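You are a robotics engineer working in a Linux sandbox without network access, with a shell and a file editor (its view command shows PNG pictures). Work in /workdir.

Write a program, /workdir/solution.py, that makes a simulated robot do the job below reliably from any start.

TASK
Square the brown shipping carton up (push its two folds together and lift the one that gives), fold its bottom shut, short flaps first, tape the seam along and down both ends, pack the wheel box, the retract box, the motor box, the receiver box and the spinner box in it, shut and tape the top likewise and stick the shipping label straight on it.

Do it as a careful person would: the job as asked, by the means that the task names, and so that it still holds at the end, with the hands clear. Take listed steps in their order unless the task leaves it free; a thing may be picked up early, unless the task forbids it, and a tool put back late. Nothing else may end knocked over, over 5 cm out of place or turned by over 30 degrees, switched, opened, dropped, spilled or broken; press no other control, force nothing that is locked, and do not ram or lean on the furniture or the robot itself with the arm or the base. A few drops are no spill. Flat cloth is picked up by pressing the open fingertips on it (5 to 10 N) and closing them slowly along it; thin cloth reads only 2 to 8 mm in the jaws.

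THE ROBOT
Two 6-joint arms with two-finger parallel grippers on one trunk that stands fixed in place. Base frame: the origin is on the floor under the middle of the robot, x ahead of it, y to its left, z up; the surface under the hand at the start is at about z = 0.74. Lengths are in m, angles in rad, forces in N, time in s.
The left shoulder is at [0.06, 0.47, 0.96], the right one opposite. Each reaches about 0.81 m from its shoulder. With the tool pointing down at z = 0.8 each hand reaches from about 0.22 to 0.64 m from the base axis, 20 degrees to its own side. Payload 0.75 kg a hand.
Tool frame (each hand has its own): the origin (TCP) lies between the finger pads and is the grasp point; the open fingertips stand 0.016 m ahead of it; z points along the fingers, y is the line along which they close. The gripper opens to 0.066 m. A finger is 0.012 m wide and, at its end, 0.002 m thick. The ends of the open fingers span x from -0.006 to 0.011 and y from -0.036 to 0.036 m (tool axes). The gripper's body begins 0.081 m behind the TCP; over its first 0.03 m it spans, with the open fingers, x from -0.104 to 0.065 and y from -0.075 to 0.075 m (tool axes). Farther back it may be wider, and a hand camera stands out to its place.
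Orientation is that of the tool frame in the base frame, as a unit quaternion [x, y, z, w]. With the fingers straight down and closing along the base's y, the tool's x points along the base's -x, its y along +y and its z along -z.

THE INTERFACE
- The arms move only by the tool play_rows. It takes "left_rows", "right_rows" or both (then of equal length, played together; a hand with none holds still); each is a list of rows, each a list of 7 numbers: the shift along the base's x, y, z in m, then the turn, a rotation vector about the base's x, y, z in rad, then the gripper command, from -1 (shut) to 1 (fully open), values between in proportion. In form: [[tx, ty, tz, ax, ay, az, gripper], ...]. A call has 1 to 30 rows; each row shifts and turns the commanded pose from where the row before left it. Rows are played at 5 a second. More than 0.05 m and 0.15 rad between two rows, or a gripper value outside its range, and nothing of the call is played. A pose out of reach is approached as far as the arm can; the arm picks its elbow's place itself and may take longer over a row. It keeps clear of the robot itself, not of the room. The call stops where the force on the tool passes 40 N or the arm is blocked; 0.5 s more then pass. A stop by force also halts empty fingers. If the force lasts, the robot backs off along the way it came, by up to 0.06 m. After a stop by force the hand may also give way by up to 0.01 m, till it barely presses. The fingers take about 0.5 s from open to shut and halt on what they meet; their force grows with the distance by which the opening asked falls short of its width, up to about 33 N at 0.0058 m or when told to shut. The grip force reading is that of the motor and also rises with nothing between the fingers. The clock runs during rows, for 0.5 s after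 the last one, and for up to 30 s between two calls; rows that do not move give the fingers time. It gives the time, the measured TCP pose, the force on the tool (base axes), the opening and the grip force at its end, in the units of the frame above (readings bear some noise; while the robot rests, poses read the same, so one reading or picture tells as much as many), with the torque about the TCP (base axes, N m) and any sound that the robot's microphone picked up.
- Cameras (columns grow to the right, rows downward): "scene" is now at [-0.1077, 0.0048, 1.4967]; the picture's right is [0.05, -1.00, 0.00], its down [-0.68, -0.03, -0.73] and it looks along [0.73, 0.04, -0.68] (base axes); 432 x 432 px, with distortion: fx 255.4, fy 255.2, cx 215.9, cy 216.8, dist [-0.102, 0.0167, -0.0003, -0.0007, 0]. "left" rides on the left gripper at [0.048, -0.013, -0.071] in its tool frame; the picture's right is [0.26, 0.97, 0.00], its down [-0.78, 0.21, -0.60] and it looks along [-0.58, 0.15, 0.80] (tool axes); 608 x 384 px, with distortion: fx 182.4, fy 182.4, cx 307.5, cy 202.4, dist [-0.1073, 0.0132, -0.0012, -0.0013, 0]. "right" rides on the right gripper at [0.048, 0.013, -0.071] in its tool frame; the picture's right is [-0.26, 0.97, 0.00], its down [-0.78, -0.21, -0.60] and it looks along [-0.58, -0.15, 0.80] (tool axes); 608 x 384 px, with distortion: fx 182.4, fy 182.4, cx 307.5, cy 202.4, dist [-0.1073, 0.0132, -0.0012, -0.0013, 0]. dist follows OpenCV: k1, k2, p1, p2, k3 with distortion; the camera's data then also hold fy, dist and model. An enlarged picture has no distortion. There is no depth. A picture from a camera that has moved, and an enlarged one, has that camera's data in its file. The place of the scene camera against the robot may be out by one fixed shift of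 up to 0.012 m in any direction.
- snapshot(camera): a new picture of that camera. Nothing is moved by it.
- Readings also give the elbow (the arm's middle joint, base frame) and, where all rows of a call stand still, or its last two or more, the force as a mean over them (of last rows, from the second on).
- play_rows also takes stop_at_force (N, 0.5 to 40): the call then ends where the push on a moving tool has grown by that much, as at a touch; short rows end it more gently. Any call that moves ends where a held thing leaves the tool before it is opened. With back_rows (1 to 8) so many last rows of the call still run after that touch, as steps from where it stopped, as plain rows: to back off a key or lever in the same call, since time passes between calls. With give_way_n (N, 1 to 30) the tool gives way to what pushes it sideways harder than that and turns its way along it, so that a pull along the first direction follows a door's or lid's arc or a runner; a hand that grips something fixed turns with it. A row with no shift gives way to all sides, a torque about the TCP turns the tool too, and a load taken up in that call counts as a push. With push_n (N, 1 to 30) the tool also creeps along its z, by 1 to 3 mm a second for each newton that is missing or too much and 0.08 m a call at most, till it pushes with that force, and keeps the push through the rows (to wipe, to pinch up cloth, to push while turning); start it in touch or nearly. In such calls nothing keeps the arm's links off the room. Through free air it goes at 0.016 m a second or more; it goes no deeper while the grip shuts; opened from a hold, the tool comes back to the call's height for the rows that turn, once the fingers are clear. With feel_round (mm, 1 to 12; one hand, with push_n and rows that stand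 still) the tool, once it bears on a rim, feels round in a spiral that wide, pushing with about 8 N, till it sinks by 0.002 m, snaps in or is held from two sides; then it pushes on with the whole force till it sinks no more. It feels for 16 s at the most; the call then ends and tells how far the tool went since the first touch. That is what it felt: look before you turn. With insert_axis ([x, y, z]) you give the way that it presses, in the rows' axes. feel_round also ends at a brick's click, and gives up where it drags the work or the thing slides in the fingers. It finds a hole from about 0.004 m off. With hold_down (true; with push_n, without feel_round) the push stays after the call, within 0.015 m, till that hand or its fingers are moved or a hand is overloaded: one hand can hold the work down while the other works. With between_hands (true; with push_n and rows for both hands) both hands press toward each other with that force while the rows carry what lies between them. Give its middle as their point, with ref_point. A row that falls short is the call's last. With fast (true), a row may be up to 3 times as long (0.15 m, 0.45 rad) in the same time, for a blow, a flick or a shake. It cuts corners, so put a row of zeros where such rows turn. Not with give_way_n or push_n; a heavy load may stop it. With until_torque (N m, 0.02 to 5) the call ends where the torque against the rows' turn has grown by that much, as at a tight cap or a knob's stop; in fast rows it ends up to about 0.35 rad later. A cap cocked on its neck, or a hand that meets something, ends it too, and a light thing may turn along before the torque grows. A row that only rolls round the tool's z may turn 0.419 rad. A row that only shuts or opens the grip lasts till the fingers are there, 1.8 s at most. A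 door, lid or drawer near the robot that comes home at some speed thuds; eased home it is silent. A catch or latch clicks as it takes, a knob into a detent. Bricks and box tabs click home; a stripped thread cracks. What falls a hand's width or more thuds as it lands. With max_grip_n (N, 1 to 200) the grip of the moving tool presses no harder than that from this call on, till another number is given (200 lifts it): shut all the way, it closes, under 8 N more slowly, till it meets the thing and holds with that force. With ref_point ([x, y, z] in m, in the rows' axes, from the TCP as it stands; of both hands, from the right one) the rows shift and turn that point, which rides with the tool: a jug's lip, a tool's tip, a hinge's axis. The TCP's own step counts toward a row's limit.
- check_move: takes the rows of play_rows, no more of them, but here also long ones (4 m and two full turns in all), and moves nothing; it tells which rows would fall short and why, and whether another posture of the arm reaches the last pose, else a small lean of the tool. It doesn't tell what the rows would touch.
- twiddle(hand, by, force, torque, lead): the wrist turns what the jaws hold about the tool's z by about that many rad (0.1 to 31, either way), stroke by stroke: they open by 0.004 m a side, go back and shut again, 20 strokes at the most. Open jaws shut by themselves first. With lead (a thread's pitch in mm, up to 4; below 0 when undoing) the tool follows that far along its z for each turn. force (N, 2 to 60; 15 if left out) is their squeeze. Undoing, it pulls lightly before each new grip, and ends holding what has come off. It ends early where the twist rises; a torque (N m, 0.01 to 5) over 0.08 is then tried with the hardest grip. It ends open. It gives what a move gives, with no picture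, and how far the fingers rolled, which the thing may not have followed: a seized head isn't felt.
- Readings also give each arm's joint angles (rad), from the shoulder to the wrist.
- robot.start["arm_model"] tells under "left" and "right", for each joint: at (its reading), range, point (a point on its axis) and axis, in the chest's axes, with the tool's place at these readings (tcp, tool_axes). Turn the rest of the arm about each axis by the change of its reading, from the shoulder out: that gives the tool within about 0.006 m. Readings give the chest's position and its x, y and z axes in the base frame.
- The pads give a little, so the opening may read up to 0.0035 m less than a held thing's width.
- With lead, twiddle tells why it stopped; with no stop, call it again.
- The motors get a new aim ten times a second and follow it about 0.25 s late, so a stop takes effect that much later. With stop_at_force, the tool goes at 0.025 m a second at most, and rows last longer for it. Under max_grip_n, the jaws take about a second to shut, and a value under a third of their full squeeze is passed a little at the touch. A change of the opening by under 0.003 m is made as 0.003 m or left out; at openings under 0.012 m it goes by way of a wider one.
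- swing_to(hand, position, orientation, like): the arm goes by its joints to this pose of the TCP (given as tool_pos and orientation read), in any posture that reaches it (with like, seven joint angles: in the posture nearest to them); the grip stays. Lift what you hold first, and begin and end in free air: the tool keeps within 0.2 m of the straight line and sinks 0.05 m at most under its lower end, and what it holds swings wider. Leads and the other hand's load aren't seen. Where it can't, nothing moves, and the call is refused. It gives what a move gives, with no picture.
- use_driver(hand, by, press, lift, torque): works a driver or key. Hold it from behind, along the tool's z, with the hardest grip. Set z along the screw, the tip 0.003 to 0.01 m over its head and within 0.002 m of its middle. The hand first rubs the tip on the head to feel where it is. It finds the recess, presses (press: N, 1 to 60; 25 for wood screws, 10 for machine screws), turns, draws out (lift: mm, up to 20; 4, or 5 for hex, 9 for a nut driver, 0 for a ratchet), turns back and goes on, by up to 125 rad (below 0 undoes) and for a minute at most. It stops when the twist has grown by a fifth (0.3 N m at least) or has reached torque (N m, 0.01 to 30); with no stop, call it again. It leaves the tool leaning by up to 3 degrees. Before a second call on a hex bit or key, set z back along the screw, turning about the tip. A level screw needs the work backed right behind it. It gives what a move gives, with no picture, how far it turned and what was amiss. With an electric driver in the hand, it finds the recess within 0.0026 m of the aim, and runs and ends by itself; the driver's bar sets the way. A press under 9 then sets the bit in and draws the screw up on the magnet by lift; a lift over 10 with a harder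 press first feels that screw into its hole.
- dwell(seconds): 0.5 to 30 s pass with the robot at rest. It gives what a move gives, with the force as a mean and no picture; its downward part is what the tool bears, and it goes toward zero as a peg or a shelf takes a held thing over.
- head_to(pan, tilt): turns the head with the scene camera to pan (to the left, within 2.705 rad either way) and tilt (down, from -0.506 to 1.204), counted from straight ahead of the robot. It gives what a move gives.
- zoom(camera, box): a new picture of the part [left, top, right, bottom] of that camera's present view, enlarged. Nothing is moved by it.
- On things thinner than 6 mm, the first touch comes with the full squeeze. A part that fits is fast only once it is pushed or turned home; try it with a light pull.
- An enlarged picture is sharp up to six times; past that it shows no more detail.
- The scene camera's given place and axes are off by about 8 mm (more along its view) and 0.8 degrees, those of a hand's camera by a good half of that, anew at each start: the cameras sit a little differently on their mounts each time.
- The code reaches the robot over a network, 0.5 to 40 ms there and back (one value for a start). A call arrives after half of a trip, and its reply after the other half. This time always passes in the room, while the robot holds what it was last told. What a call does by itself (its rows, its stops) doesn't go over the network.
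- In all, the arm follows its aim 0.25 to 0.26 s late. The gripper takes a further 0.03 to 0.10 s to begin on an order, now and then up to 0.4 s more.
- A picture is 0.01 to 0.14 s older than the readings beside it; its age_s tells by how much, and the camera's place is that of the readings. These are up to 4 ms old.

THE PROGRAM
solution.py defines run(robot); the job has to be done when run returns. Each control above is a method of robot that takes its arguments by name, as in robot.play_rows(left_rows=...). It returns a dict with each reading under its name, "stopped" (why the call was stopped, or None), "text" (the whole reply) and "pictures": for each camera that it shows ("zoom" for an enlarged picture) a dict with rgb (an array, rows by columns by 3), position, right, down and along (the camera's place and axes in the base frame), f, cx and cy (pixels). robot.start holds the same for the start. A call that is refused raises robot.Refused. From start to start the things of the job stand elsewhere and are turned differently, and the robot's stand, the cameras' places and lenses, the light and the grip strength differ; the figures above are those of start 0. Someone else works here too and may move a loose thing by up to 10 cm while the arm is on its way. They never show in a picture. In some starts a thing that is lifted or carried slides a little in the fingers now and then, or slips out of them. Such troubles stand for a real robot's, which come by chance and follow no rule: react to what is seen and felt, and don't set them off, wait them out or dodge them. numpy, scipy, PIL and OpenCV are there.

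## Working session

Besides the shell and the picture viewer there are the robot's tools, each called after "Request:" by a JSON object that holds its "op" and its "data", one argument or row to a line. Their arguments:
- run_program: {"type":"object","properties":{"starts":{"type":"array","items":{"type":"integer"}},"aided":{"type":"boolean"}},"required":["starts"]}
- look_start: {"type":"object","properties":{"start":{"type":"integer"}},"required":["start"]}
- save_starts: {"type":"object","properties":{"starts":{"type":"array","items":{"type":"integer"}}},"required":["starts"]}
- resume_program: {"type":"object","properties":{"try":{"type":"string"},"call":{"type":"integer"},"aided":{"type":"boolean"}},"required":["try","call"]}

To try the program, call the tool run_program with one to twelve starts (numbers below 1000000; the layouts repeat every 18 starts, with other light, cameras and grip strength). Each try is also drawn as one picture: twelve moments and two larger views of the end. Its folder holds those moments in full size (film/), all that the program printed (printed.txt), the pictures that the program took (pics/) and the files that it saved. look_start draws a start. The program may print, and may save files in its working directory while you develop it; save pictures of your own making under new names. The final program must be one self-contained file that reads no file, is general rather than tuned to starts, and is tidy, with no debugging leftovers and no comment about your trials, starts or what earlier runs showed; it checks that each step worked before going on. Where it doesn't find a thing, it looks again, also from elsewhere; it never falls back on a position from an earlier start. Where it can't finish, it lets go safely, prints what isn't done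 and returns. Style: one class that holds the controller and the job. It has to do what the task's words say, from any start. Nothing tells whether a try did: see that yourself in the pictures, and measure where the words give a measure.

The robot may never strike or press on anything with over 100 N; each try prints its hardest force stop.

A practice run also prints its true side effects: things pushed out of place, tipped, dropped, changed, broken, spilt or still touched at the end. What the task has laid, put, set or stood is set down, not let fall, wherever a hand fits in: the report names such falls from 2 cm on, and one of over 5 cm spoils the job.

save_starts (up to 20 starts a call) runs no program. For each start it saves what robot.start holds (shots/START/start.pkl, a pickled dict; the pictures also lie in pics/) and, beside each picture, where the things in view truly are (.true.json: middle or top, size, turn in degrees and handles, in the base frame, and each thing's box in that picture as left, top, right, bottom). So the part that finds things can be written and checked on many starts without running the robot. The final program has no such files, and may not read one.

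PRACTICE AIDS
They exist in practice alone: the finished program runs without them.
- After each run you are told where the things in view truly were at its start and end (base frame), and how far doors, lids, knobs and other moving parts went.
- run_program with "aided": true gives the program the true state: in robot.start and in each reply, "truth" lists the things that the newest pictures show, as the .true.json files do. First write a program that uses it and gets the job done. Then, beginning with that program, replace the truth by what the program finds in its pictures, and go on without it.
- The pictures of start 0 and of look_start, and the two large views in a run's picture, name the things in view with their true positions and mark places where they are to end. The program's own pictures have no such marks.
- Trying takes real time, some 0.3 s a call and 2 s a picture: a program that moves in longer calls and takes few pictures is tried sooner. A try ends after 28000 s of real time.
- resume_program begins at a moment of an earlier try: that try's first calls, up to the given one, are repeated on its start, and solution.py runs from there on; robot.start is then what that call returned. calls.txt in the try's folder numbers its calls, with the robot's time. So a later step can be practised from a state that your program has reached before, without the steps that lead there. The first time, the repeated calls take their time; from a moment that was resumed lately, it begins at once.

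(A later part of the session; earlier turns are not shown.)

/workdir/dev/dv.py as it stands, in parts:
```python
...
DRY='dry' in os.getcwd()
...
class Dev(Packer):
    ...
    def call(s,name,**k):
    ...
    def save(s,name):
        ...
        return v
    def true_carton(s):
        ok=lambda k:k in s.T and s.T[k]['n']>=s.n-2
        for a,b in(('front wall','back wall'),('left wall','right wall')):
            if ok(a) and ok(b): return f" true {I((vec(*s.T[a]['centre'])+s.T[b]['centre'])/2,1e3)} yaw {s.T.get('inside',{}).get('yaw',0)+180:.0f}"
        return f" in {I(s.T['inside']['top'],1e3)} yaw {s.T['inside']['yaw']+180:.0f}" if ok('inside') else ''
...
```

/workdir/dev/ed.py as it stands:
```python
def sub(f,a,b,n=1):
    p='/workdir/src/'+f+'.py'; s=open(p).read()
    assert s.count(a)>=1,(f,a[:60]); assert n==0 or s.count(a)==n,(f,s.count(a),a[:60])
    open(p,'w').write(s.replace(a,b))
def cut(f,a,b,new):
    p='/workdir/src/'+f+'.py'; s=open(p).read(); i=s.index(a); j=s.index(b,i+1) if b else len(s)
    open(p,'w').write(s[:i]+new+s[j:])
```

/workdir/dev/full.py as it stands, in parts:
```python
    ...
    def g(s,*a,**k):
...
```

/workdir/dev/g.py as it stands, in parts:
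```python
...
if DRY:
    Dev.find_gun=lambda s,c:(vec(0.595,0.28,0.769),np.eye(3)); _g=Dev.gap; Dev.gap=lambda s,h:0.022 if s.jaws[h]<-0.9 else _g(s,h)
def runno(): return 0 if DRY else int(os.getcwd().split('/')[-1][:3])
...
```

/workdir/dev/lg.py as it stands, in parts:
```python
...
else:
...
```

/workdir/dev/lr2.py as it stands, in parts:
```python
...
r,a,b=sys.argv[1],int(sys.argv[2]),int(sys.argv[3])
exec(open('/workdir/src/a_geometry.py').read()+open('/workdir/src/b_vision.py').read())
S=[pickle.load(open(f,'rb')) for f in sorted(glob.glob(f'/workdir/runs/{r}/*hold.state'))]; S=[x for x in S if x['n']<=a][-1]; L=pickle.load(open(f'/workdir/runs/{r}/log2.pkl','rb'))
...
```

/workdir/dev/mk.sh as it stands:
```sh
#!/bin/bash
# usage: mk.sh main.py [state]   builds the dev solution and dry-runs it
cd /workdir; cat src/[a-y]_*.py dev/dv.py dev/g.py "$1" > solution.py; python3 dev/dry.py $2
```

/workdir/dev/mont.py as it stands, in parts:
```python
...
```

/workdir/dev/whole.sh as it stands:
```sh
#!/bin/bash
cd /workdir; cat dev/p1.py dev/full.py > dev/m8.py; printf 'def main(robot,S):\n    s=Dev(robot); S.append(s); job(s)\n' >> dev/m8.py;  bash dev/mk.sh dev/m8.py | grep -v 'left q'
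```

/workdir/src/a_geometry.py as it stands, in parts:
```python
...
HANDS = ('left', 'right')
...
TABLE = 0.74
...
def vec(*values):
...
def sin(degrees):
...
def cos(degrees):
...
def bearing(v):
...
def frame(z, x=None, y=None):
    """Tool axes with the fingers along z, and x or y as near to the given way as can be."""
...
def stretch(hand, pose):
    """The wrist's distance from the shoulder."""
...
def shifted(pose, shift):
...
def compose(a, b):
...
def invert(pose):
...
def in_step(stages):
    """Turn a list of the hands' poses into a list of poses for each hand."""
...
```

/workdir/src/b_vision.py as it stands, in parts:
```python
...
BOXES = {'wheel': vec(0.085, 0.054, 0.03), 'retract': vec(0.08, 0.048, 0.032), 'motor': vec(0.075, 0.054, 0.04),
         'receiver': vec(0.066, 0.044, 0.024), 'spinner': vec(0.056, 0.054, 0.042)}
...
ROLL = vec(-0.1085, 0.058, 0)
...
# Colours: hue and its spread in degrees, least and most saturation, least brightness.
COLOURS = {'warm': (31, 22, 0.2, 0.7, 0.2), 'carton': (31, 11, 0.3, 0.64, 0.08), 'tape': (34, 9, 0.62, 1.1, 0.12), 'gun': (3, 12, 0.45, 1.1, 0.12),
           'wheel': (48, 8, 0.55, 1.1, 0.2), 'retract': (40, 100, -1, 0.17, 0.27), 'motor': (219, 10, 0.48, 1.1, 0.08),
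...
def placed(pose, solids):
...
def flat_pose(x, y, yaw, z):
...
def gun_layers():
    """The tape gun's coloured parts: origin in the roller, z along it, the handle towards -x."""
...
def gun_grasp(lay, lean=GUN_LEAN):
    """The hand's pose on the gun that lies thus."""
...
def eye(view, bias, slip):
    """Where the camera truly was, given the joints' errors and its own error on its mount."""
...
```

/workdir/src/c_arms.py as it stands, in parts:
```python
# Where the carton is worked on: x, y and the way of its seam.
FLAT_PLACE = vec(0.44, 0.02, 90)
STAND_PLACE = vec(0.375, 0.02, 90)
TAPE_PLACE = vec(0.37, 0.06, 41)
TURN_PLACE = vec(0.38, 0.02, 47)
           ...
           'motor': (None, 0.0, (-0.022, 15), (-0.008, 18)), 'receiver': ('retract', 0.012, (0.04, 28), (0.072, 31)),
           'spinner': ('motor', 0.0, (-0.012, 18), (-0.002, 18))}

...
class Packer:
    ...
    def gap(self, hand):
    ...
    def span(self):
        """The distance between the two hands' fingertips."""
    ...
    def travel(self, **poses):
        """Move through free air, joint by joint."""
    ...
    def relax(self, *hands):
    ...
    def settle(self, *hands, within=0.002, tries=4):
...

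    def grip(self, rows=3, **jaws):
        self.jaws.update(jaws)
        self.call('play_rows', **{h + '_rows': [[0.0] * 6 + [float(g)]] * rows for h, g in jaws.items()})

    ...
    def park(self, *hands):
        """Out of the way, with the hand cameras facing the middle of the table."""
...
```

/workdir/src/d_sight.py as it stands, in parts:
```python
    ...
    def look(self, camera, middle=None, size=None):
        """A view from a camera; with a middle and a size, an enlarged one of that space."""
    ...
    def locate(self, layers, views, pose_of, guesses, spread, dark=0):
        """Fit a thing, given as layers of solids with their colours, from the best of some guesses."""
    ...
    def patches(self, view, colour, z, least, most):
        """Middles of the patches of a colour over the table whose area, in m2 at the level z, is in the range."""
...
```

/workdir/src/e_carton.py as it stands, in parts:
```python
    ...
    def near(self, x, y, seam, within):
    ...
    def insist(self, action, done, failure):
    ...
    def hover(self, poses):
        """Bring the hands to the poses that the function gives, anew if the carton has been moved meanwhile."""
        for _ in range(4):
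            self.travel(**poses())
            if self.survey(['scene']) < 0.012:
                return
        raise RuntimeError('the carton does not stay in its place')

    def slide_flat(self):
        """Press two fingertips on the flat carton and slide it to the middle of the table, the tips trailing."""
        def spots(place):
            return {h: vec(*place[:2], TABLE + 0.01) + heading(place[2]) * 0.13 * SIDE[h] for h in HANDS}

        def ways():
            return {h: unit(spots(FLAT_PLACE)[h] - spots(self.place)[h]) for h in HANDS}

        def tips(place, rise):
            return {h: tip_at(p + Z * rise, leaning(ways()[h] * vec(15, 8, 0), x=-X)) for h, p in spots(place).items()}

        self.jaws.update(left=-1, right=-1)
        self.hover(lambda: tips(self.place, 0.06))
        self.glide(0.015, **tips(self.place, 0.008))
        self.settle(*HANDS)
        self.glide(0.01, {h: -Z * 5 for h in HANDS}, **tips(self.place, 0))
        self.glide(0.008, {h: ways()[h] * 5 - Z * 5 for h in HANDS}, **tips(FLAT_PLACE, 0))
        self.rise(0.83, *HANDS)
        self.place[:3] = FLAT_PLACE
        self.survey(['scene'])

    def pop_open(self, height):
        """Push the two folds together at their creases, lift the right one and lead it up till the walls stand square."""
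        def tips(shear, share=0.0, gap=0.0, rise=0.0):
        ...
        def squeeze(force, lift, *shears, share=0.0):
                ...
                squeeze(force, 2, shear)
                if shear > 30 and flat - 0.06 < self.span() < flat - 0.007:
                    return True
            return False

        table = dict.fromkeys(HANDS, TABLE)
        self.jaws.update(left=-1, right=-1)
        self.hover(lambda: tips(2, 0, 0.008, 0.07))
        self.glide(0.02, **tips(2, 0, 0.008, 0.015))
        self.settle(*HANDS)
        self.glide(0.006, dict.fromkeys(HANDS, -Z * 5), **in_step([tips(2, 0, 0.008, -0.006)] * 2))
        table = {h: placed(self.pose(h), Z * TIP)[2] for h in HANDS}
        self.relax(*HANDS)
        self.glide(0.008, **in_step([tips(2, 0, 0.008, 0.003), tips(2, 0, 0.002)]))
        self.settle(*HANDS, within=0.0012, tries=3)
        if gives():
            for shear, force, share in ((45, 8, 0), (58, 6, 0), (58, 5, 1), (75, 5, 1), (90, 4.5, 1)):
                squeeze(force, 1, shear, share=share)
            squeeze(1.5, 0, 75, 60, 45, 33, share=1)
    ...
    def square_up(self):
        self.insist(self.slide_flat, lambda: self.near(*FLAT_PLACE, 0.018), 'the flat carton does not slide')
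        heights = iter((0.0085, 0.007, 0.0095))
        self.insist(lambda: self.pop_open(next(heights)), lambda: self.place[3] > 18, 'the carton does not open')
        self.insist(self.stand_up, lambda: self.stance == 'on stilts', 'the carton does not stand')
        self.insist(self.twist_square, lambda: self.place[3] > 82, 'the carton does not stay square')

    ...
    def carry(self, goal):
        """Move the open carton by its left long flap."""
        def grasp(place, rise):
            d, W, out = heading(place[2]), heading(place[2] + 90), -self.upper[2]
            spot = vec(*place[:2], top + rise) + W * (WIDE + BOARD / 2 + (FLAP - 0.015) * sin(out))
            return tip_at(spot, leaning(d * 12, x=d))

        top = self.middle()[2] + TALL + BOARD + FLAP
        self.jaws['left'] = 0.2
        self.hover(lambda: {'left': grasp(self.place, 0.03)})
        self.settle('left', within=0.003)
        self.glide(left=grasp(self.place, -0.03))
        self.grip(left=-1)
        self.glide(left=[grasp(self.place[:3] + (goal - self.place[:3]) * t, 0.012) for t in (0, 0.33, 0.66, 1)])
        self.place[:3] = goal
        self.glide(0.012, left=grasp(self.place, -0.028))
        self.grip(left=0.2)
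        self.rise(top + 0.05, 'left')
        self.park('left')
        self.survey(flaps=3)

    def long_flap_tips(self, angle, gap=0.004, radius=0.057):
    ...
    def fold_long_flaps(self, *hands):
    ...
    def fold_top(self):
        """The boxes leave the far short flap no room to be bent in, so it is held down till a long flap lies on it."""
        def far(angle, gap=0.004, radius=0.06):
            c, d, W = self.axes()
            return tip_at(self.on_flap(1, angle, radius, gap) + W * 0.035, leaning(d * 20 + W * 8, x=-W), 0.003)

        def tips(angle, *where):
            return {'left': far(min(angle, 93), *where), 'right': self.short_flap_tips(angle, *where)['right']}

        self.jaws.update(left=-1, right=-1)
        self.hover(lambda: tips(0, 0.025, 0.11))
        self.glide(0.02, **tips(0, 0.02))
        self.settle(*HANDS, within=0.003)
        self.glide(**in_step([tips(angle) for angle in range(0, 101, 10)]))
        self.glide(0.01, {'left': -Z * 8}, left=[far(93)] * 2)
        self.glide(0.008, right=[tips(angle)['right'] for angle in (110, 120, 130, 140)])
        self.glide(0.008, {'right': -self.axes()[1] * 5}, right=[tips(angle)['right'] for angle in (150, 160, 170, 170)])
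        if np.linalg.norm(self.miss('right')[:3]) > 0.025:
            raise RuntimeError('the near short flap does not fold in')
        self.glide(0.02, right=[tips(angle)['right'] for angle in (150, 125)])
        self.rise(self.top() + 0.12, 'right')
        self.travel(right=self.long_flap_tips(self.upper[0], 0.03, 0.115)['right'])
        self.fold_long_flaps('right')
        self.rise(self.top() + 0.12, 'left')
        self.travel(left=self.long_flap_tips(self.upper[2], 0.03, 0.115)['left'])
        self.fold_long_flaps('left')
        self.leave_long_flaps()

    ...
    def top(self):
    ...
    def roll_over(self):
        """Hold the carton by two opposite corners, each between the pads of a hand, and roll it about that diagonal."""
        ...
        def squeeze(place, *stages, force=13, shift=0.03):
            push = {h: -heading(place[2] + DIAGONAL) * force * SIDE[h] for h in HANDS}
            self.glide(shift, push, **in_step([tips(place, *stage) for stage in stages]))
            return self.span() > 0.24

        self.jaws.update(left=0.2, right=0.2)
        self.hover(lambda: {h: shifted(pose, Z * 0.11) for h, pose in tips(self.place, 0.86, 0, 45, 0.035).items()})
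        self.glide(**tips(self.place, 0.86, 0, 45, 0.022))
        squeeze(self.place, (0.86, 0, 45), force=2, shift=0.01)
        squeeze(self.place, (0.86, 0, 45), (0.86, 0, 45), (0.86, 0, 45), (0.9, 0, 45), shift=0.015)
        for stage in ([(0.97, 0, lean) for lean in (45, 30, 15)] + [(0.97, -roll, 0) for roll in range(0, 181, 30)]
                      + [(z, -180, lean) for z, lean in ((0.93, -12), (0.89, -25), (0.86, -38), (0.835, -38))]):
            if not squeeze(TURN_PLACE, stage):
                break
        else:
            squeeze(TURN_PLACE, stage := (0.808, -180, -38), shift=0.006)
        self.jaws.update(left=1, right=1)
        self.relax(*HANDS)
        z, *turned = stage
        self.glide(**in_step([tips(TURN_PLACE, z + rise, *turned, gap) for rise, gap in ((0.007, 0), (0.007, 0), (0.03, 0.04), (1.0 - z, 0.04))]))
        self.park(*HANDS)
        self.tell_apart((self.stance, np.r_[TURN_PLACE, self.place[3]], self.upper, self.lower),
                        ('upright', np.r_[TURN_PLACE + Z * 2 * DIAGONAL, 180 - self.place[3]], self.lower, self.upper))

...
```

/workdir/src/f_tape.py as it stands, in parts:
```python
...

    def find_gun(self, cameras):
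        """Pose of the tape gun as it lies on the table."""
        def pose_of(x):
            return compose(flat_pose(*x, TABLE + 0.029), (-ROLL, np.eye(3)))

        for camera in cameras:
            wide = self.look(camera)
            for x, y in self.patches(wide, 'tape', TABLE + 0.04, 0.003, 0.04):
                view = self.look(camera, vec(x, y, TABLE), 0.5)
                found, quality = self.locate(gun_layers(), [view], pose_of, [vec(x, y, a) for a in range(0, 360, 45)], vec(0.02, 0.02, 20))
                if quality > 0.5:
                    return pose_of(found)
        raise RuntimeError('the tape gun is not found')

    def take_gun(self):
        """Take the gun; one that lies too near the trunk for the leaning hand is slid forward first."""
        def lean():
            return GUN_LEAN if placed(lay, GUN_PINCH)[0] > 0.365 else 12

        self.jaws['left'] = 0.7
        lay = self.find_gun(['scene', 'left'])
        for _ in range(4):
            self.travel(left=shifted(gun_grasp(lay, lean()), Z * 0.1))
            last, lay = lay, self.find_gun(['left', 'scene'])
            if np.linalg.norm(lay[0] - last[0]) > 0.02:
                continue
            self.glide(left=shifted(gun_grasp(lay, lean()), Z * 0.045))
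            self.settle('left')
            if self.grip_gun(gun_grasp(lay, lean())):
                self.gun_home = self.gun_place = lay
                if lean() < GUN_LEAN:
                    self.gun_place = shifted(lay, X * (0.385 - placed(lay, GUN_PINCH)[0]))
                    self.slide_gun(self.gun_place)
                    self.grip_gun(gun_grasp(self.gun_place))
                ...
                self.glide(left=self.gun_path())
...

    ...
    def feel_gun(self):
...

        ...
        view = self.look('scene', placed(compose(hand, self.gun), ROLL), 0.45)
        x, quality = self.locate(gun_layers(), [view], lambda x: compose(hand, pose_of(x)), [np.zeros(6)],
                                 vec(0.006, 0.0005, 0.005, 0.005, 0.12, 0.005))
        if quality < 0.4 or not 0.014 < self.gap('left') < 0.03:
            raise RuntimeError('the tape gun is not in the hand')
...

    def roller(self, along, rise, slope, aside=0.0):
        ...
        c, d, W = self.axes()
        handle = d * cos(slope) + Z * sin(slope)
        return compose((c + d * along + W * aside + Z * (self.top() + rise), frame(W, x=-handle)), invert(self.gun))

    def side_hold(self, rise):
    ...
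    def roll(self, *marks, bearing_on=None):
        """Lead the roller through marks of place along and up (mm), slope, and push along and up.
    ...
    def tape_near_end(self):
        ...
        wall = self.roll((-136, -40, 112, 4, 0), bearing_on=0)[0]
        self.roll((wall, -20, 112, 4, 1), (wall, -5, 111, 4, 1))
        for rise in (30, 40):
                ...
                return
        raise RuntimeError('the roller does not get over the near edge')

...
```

View /workdir/view/a.png

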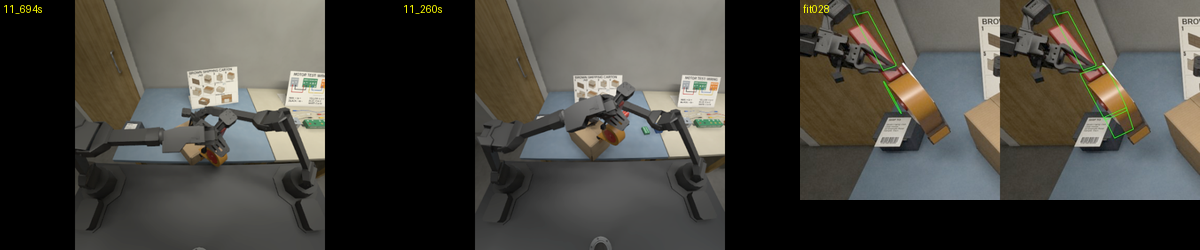

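```bash
cd /workdir; ls runs/089_start34 | grep fit | tail -3 | tr '\n' ' '; tail -7 runs/089_start34/calls.txt | awk '{printf "%s %s, ",$1,$4}'; python3 dev/lg.py 089_start30 183 207 | cut -d'|' -f1,2 | sed 's/ r .* g/ g/' | tr '\n' ';' ; python3 -c "
from PIL import Image
import glob
a=Image.open(sorted(glob.glob('/workdir/runs/089_start30/fit*'))[-1]); a.crop((384,0,768,384)).save('/workdir/view/g30.png')
for i,f in enumerate(sorted(glob.glob('/workdir/runs/089_start34/fit*'))[-2:]): a=Image.open(f); a.crop((a.width//2,0,a.width,384)).save(f'/workdir/view/g34{i}.png')
"; python3 dev/mont.py 3 480 view/g30.png view/g340.png view/g341.png
```

```text
fit027.jpg fit028.jpg fit029.jpg 203 zoom, 204 snapshot, 205 zoom, 206 play_rows, 207 snapshot, 208 snapshot, 209 zoom, 184 | l 309,309,857 e -4,1,4 g56 ;188 | l 309,309,804 e -4,2,6 g56 ;189 | l 311,306,798 e -1,-1,-0 g56 ;190 | l 308,305,755 e -5,-2,2 g56 ;191 | l 309,306,751 e -4,-1,-2 g56 ;192 | l 311,308,752 e -1,1,-1 g56 ;193 | l 311,307,752 e -1,0,-1 g56 ;194 | l 313,306,752 e -0,-1,-1 g56 ;195 | l 313,307,753 e 0,-1,-0 g22 ;196 | l 379,307,756 e -6,0,3 g22 ;197 | l 381,308,756 e -4,1,3 g56 ;198 | l 381,308,757 e -4,1,4 g56 ;199 | l 383,308,752 e -2,1,-1 g56 ;200 | l 387,309,754 e 2,2,1 g56 ;201 | l 385,309,753 e 0,2,0 g56 ;202 | l 385,309,753 e -0,2,-0 g56 ;203 | l 386,309,754 e 1,2,1 g22 ;204 | l 295,304,1066 e -0,-1,4 g22 ;205 | l 387,326,1098 e -1,-1,4 g22 ;206 | l 388,327,1095 e 0,-1,2 g22 ;
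```

View /workdir/view/a.png

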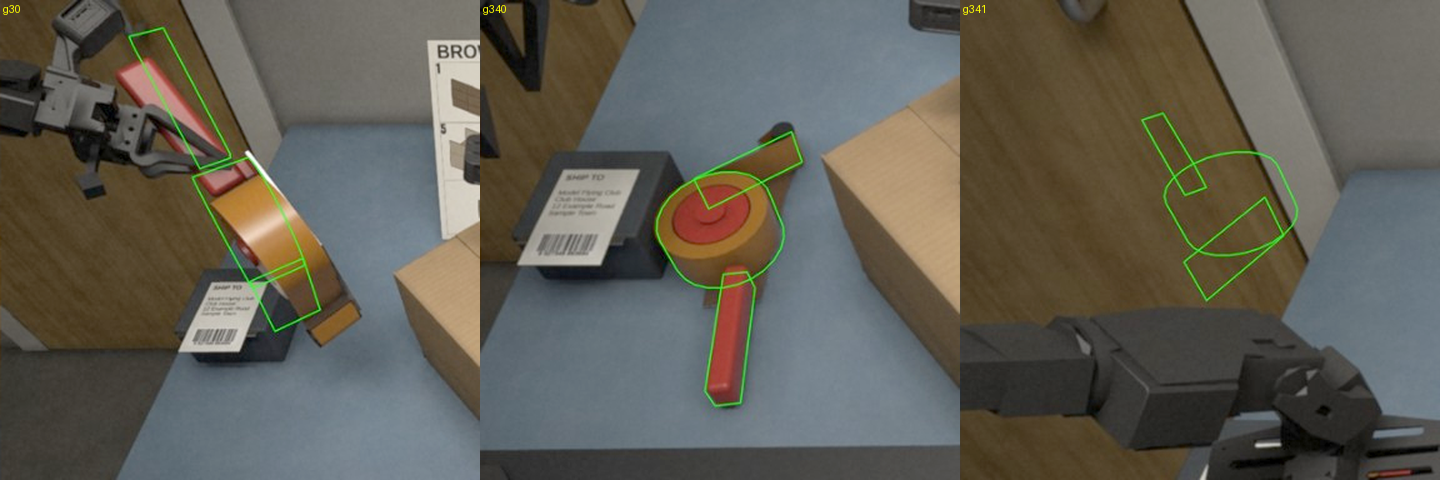

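```bash
cd /workdir; python3 dev/lg.py 089_start32 46 50; echo; python3 dev/lg.py 089_start25 487 497 | cut -c1-130; grep stowed runs/089_start25/printed.txt | cut -c1-80;  grep see3 runs/089_start25/printed.txt | tail -1; echo; python3 dev/lg.py 089_start35 496 553 | awk 'NR<12 || NR%4==0' | sed 's/ r [-0-9,]* F/ F/g'; grep SAVED runs/089_start26/printed.txt | sed -n 11p
```

```text
46 | l 420,224,811 e -2,2,-2 r 0,0,0 F 6,-4,-3 g0 | r 432,-213,815 e -3,-4,-4 r -1,1,-0 F 8,3,-4 g0
48 | l 419,224,756 e -3,1,-2 r -0,0,0 F 0,-0,4 g0 | r 433,-211,772 e -1,-2,8 r -1,-0,-1 F -8,-7,24 g0
49 | l 418,225,756 e -4,2,-2 r 0,1,-0 F -4,1,-1 g0 | r 437,-208,771 e 2,1,8 r 1,-0,-1 F -14,-10,33 g0
50 | l 419,224,756 e -2,2,-2 r 0,0,0 F 2,-0,-0 g0 | r 439,-206,774 e 5,3,11 r 1,-1,-1 F 2,1,1 g0

487 | l 459,182,939 e -2,1,-12 r 1,1,-0 F -8,5,-0 g0 | r 259,-45,938 e -2,-3,-11 r -1,0,0 F -1,-7,0 g0
489 | l 454,178,890 e -2,1,-11 r 1,1,-0 F 1,0,2 g0 | r 263,-43,888 e -1,-3,-10 r -1,0,-0 F 0,1,3 g0
490 | l 453,177,891 e -4,0,-10 r 0,1,-0 F 0,-0,-3 g0 | r 262,-43,889 e -2,-4,-10 r -1,1,0 F -1,-2,-5 g0
491 | l 455,177,898 e -1,-0,-3 r 0,0,-0 F 1,-1,-3 g0 | r 263,-41,895 e -1,-1,-3 r -0,0,-0 F 1,1,-4 g0
492 | l 457,176,901 e 1,-1,-0 r 0,-0,-0 F 0,-2,-4 g0 | r 264,-40,899 e -0,-0,0 r 0,-0,-0 F 0,1,-6 g0
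493 | l 401,125,846 e 5,1,4 r -0,-1,0 F 0,3,6 g0 | r 320,20,840 e -4,7,7 r 1,-0,1 F -3,-0,9 g0
494 | l 398,127,838 e 2,2,-4 r 0,0,0 F 3,-2,5 g0 | r 320,20,840 e -4,8,8 r 1,-0,1 F -2,-0,9 g0
495 | l 389,120,837 e -6,-5,-5 r 0,0,-1 F 0,-2,6 g0 | r 315,12,838 e 12,18,30 r 5,-3,0 F 2,3,15 g0
496 | l 380,111,838 e -16,-14,-4 r -0,1,-2 F -2,-3,5 g0 | r 300,-4,838 e 12,15,38 r 5,-2,-0 F 2,-2,23 g0
[347] stowed wheel 425,105,762 yaw 41.0 tilt 0 | s,w 68,4 age 0 g 66 hand 329,-3
[382] stowed retract 428,105,793 yaw 41.0 tilt 0 | s,w 71,2 age 0 g 66 hand 328,
[416] stowed motor 369,54,766 yaw -139.0 tilt 3 | s,w -8,2 age 0 g 66 hand 329,-
[450] stowed receiver 429,104,821 yaw -139.0 tilt 0 | s,w 70,1 age 0 g 66 hand 3
[485] stowed spinner 368,54,807 yaw -49.0 tilt 3 | s,w -9,3 age 0 g 66 hand 328,
   [309] f37 see3 q0.90 376,57,41,88 u -16,-0,-17,4: ktf=-16 ftf=-17 lbf=90 lw=92 in 373,58,748 yaw 41

496 | l 464,183,947 e -1,1,-4 F -9,6,-1 g0 | r 261,-40,945 e -0,-2,-4 F -3,-8,-1 g0
498 | l 459,180,900 e -1,1,-1 F 2,-1,3 g0 | r 263,-37,896 e -2,-3,-3 F 0,1,3 g0
499 | l 457,177,892 e -4,-2,-9 F 11,-5,-0 g0 | r 264,-36,895 e -0,-1,-4 F 2,6,-2 g0
500 | l 458,179,897 e -2,0,-4 F -0,-0,-5 g0 | r 264,-35,898 e -0,-0,-1 F 2,4,-4 g0
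501 | l 461,178,901 e 1,-1,0 F 3,-3,-4 g0 | r 264,-35,898 e -0,-0,-1 F 2,5,-2 g0
502 | l 404,131,850 e 5,3,8 F 4,-2,6 g0 | r 323,22,837 e -2,6,5 F -0,2,6 g0
503 | l 400,131,841 e 1,4,-0 F 0,0,5 g0 | r 323,22,837 e -2,6,5 F -0,3,7 g0
504 | l 400,132,841 e 1,4,-1 F -1,0,3 g0 | r 312,-0,812 e 9,1,4 F -1,-5,4 g0
505 | l 393,126,841 e -6,-1,-1 F -2,-1,4 g0 | r 285,-20,796 e -3,-6,-4 F -2,-9,1 g0
506 | l 393,126,841 e -6,-1,-1 F -1,-1,4 g0 | r 320,10,805 e 1,-1,-3 F 4,10,-3 g0
507 | l 393,126,841 e -6,-1,-1 F -1,-1,4 g0 | r 319,9,943 e -0,-2,-11 F 1,2,-4 g0
508 | l 393,127,841 e -6,-1,-1 F -3,0,3 g0 | r 436,-39,931 e -38,17,-14 F -9,-7,-1 g0
512 | l 393,127,840 e -6,-1,-2 F -2,0,4 g0 | r 452,-31,888 e -2,0,-6 F 6,6,-4 g0
516 | l 393,127,840 e -6,-1,-2 F -2,0,4 g0 | r 450,-26,897 e 2,-2,0 F 12,8,-1 g0
520 | l 393,128,840 e -6,0,-2 F -3,1,4 g0 | r 438,-12,900 e 1,-1,-1 F 4,0,-3 g0
524 | l 393,128,839 e -6,1,-3 F -2,0,4 g0 | r 427,3,902 e 1,1,3 F 2,-4,2 g0
528 | l 396,131,839 e -3,4,-3 F -2,2,5 g0 | r 412,22,885 e 5,-2,1 F 3,-3,5 g0
532 | l 397,133,839 e -2,5,-3 F -1,3,4 g0 | r 388,27,816 e -9,-10,-27 F -3,-3,1 g0
536 | l 309,152,896 e 3,1,0 F -4,5,0 g0 | r 387,26,813 e -10,-11,-30 F -2,-2,3 g0
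540 | l 307,149,896 e -1,1,-0 F -4,6,-1 g0 | r 387,26,813 e -10,-11,-30 F -2,-2,2 g0
544 | l 317,136,902 e 0,-1,1 F -3,5,-0 g0 | r 387,26,813 e -10,-11,-30 F -1,-2,2 g0
548 | l 329,125,900 e 2,-0,-2 F -2,6,-0 g0 | r 387,26,812 e -10,-11,-31 F -1,-2,2 g0
552 | l 341,102,907 e -0,-6,10 F -12,6,22 g0 | r 389,24,812 e -8,-12,-31 F -1,-2,1 g0
SAVED 11tape 247 t 315
```

```bash
cd /workdir; python3 - <<'E'
exec(open('dev/ed.py').read())
sub('c_arms','''    def grip(self, rows=3, **jaws):
        self.jaws.update(jaws)
        self.call('play_rows', **{''','''    def grip(self, rows=3, most=200, **jaws):
        self.jaws.update(jaws)
        self.call('play_rows', max_grip_n=most, **{''')
sub('c_arms',"(-0.012, 18), (-0.002, 18))","(-0.012, 18), (0.007, 18))")
sub('e_carton','''        squeeze(self.place, (0.86, 0, 45), (0.86, 0, 45), (0.86, 0, 45), (0.9, 0, 45), shift=0.015)
''','''        squeeze(self.place, (0.86, 0, 45), (0.86, 0, 45))
        self.grip(4, most=8, left=-1, right=-1)
        squeeze(self.place, (0.9, 0, 45), shift=0.015)
''')
sub('e_carton','''        self.jaws.update(left=1, right=1)
        self.relax(*HANDS)
        z, *turned = stage
        self.glide(**in_step([tips(TURN_PLACE, z + rise, *turned, gap) for rise, gap in ((0.007, 0), (0.007, 0), (0.03, 0.04), (1.0 - z, 0.04))]))
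        self.park(*HANDS)
''','''        self.jaws.update(left=1, right=1)
        self.relax(*HANDS)
        z, *turned = stage
        self.glide(**in_step([tips(TURN_PLACE, z + rise, *turned, gap) for rise, gap in ((0.007, 0), (0.007, 0), (0.03, 0.04), (1.0 - z, 0.04))]))
        self.grip(1, left=1, right=1)
        self.park(*HANDS)
''')
sub('e_carton','''        self.rise(self.top() + 0.12, 'right')
        self.travel(right=self.long_flap_tips(self.upper[0], 0.03, 0.115)['right'])
        self.fold_long_flaps('right')
        self.rise(self.top() + 0.12, 'left')
        self.travel(left=self.long_flap_tips(self.upper[2], 0.03, 0.115)['left'])
        self.fold_long_flaps('left')
''','''        for hand, angle in (('right', self.upper[0]), ('left', self.upper[2])):
            outside = self.long_flap_tips(angle, 0.03, 0.115)[hand]
            self.rise(self.top() + 0.14, hand)
            self.glide(**{hand: [shifted(outside, Z * 0.04), outside]})
            self.fold_long_flaps(hand)
''')
# flat place
sub('c_arms','FLAT_PLACE = vec(0.44, 0.02, 90)\n','')
sub('e_carton','''    def slide_flat(self):
        """Press two fingertips on the flat carton and slide it to the middle of the table, the tips trailing."""''','''    def flat_place(self):
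        """Where the flat carton leaves room for the fingers at its folds: next to the tape gun and clear of the boxes."""
        view = self.look('scene')
        boxes = [spot for name in BOXES for spot in self.patches(view, name, TABLE + 0.02, 0.001, 0.02)]
        y = np.clip(placed(self.find_gun(), ROLL)[1] - 0.32, 0.01, 0.06)
        return max((vec(x, y, 90) for x in (0.44, 0.41, 0.47)),
                   key=lambda place: min([0.075] + [np.linalg.norm(place[:2] - vec(0.02, 0.225) - spot) for spot in boxes]))

    def slide_flat(self, goal):
        """Press two fingertips on the flat carton and slide it, the tips trailing."""''')
sub('e_carton','FLAT_PLACE)[h]','goal)[h]'); sub('e_carton','tips(FLAT_PLACE, 0)','tips(goal, 0)'); sub('e_carton','self.place[:3] = FLAT_PLACE','self.place[:3] = goal')
cut('e_carton','        self.insist(self.slide_flat','        self.insist(self.stand_up','''        def open_up():
            goal = self.flat_place()
            self.insist(lambda: self.slide_flat(goal), lambda: self.near(*goal, 0.015), 'the flat carton does not slide')
            self.pop_open(next(heights))

        heights = iter((0.0085, 0.007, 0.0095))
        self.insist(open_up, lambda: self.place[3] > 18, 'the carton does not open')
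''')
sub('e_carton','''        self.glide(0.02, **tips(2, 0, 0.008, 0.015))
        self.settle(*HANDS)
''','''        self.glide(0.02, **tips(2, 0, 0.008, 0.015))
        self.settle(*HANDS, tries=2)
''')
# gun
cut('f_tape','    def find_gun','    def take_gun','''    def fit_gun(self, camera, x, y, yaws):
        """Pose of the tape gun that lies on the table with its roll near x, y; None if it is not seen there."""
        def pose_of(place):
            return compose(flat_pose(*place, TABLE + 0.029), (-ROLL, np.eye(3)))

        view = self.look(camera, vec(x, y, TABLE), 0.5)
        place, quality = self.locate(gun_layers(), [view], pose_of, [vec(x, y, yaw) for yaw in yaws], vec(0.02, 0.02, 20))
        return pose_of(place) if quality > 0.5 else None

    def find_gun(self):
        self.park('left')
        for camera in ('scene', 'left'):
            spots = self.patches(self.look(camera), 'gun', TABLE + 0.05, 0.002, 0.012)
            for x, y in sorted(spots, key=lambda spot: -spot[1]):
                if lay := self.fit_gun(camera, x, y, range(0, 360, 45)):
                    return lay
        raise RuntimeError('the tape gun is not found')

''')
sub('f_tape','''        self.jaws['left'] = 0.7
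        lay = self.find_gun(['scene', 'left'])
        for _ in range(4):
            self.travel(left=shifted(gun_grasp(lay, lean()), Z * 0.1))
            last, lay = lay, self.find_gun(['left', 'scene'])
            if np.linalg.norm(lay[0] - last[0]) > 0.02:
                continue
''','''        for _ in range(4):
            lay = self.find_gun()
            self.jaws['left'] = 0.7
            self.travel(left=shifted(gun_grasp(lay, lean()), Z * 0.1))
            last, lay = lay, self.fit_gun('left', *placed(lay, ROLL)[:2], [bearing(lay[1] @ X)])
            if not lay or np.linalg.norm(lay[0] - last[0]) > 0.02:
                continue
''')
sub('f_tape','''lambda x: compose(hand, pose_of(x)), [np.zeros(6)],
                                 vec(0.006, 0.0005, 0.005, 0.005, 0.12, 0.005))''','''lambda x: compose(hand, pose_of(x)),
                                 [vec(slid, 0, 0, 0, twist, 0) for slid in (0, 0.02) for twist in (-0.15, 0, 0.15)],
                                 vec(0.008, 0.0005, 0.005, 0.005, 0.12, 0.005))''')
sub('b_vision',"'gun': (3, 12, 0.45, 1.1, 0.12)","'gun': (3, 12, 0.27, 1.1, 0.12)")
sub('f_tape','''        handle = d * cos(slope) + Z * sin(slope)
        return compose((c + d * along + W * aside + Z * (self.top() + rise), frame(W, x=-handle)), invert(self.gun))
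''','''        spot = c + d * along + W * aside + Z * (self.top() + rise)
        poses = [compose((spot, frame(W, x=-d * cos(a) - Z * sin(a))), invert(self.gun)) for a in slope - np.arange(12)]
        return next((pose for pose in poses if stretch('left', pose) < 0.588), poses[-1])
''')
cut('f_tape','        self.roll((wall, -20, 112','        raise RuntimeError(\'the roller does not get over','''        self.roll((wall, -20, 110, 4, 1), (wall, -5, 108, 4, 1))
        for rise in (28, 40):
            self.roll((wall, rise - 18, 106, 3.5, 1), (wall, rise - 7, 104, 3, 1), (-103, rise, 102, 0.5, 1), (-103, 25, 102, 0, 0))
            self.settle('left', within=0.003, tries=2)
            along, over = self.roll((-103, 10, 102, 0, -5))
            self.relax('left')
            if along > -121 and over > -8:
                return
''')
E
sed -i 's/Dev.find_gun=lambda s,c:(vec(0.595,0.28,0.769),np.eye(3));/Dev.find_gun=Dev.fit_gun=lambda s,*c:(vec(0.595,0.28,0.769),np.eye(3));/' dev/g.py
cat > dev/n6.py <<'E'
def main(robot,S):
    s=Dev(robot,'089_start26/11tape',247); S.append(s); g=s.glide
    def glide(*a,**k): g(*a,**k); print(f'[{s.n}] {s.span()*1e3:.0f} g {s.gap("left")*1e3:.0f} {s.gap("right")*1e3:.0f} N {s.now["left_grip_force"]:.0f} {s.now["right_grip_force"]:.0f}',end=';')
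    s.glide=glide
    if DRY: s.span=lambda:0.27
    s.roll_over(); print(s.stance)
E
bash dev/whole.sh | tail -3 | cut -c1-200; bash dev/mk.sh dev/n6.py 089_start26/11tape | tail -1
```

```text
RuntimeError: the right hand cannot reach [ 0.345 -0.009  0.992]

dry ok 434
dry ok 278
```

```bash
cd /workdir; wc -l src/*.py; ls dev; cat dev/n6.py; cat dev/mk.sh dev/whole.sh; cat dev/full.py
```

```text
  164 src/a_geometry.py
  208 src/b_vision.py
  200 src/c_arms.py
  149 src/d_sight.py
  383 src/e_carton.py
  204 src/f_tape.py
  124 src/g_pack.py
   96 src/h_label.py
   40 src/y_job.py
    4 src/z_run.py
 1572 total
base.py
c2.py
calib.pkl
calib.py
calib2.py
core.py
dry.py
dv.py
e1.py
e10.py
e11.py
e12.py
e13.py
e14.py
e15.py
e16.py
e17.py
e2.py
e3.py
e4.py
e5.py
e6.py
e7.py
e8.py
e9.py
ed.py
f1.py
f2.py
f3.py
f4.py
f5.py
f6.py
f7.py
f8.py
f9.py
full.py
g.py
kin.py
last.sh
lay.py
lg.py
lr.py
lr2.py
m1.py
m2.py
m3.py
m4.py
m5.py
m6.py
m7.py
m8.py
mk.sh
mont.py
n1.py
n2.py
n3.py
n4.py
n5.py
n6.py
off.py
p1.py
pr.sh
q1.py
q2.py
rect.py
sh.sh
srch.py
st.py
sum.sh
sysid.py
sysid2.py
sysid3.py
sysid4.py
t1.py
t10.py
t11.py
t2.py
t3.py
t4.py
t5.py
t6.py
t7.py
t8.py
t9.py
whole.sh
def main(robot,S):
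    s=Dev(robot,'089_start26/11tape',247); S.append(s); g=s.glide
    def glide(*a,**k): g(*a,**k); print(f'[{s.n}] {s.span()*1e3:.0f} g {s.gap("left")*1e3:.0f} {s.gap("right")*1e3:.0f} N {s.now["left_grip_force"]:.0f} {s.now["right_grip_force"]:.0f}',end=';')
    s.glide=glide
    if DRY: s.span=lambda:0.27
    s.roll_over(); print(s.stance)
#!/bin/bash
# usage: mk.sh main.py [state]   builds the dev solution and dry-runs it
cd /workdir; cat src/[a-y]_*.py dev/dv.py dev/g.py "$1" > solution.py; python3 dev/dry.py $2
#!/bin/bash
cd /workdir; cat dev/p1.py dev/full.py > dev/m8.py; printf 'def main(robot,S):\n    s=Dev(robot); S.append(s); job(s)\n' >> dev/m8.py;  bash dev/mk.sh dev/m8.py | grep -v 'left q'
STEPS=['calibrate','slide_flat','pop_open','stand_up','twist_square','start_short_flaps','fold_short_flaps','carry','crease_long_flaps','hold_long_flaps','tape_seam','roll_over','flare_long_flaps','stow_box','fold_top','stick_label']
def wrapstep(name):
    f=getattr(Dev,name)
    def g(s,*a,**k):
        r=f(s,*a,**k); s.v['k']=s.v.get('k',0)+1
        if name=='stow_box': boxline(s,a[0],'stowed')
        if name=='stick_label': labline(s,'end')
        if name=='calibrate' and variant()==1: s.peek(vec(0.75,0,0.87),0.4,'leaflet')
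        if name in('tape_seam','stick_label'): s.peek(s.middle(),0.4,f'{name}{s.v["k"]}')
        s.save(f'{s.v["k"]:02d}{name.split("_")[0]}'); return r
    setattr(Dev,name,g)
for _n in STEPS: wrapstep(_n)
def job(s,first=0,last=9):
    for step in [s.calibrate,s.square_up,s.shut_bottom,s.seal,s.turn_over,s.pack,s.fold_top,s.seal,s.stick_label][first:last]: step()
    print('ALL DONE')
if DRY:
    Dev.span=lambda s:(0.41 if s.jaws['left']<0 and s.target('right')[0][2]<0.82 else 0.39); _i=Dev.insist
    Dev.insist=lambda s,a,d,f:a(); Dev.taped=lambda s:True
    _tw=Dev.pop_open
if DRY:
    _ta=Dev.tell_apart; Dev.tell_apart=lambda s,*st:_ta(s,*[x for x in st if x[0]!=s.stance])
    Dev.roller_place=lambda s:vec(-110,5)*(1 if s.v.setdefault('rp',0)>=0 else 1) if s.target('left')[0][0]<0.36 else vec(136,-45)
```

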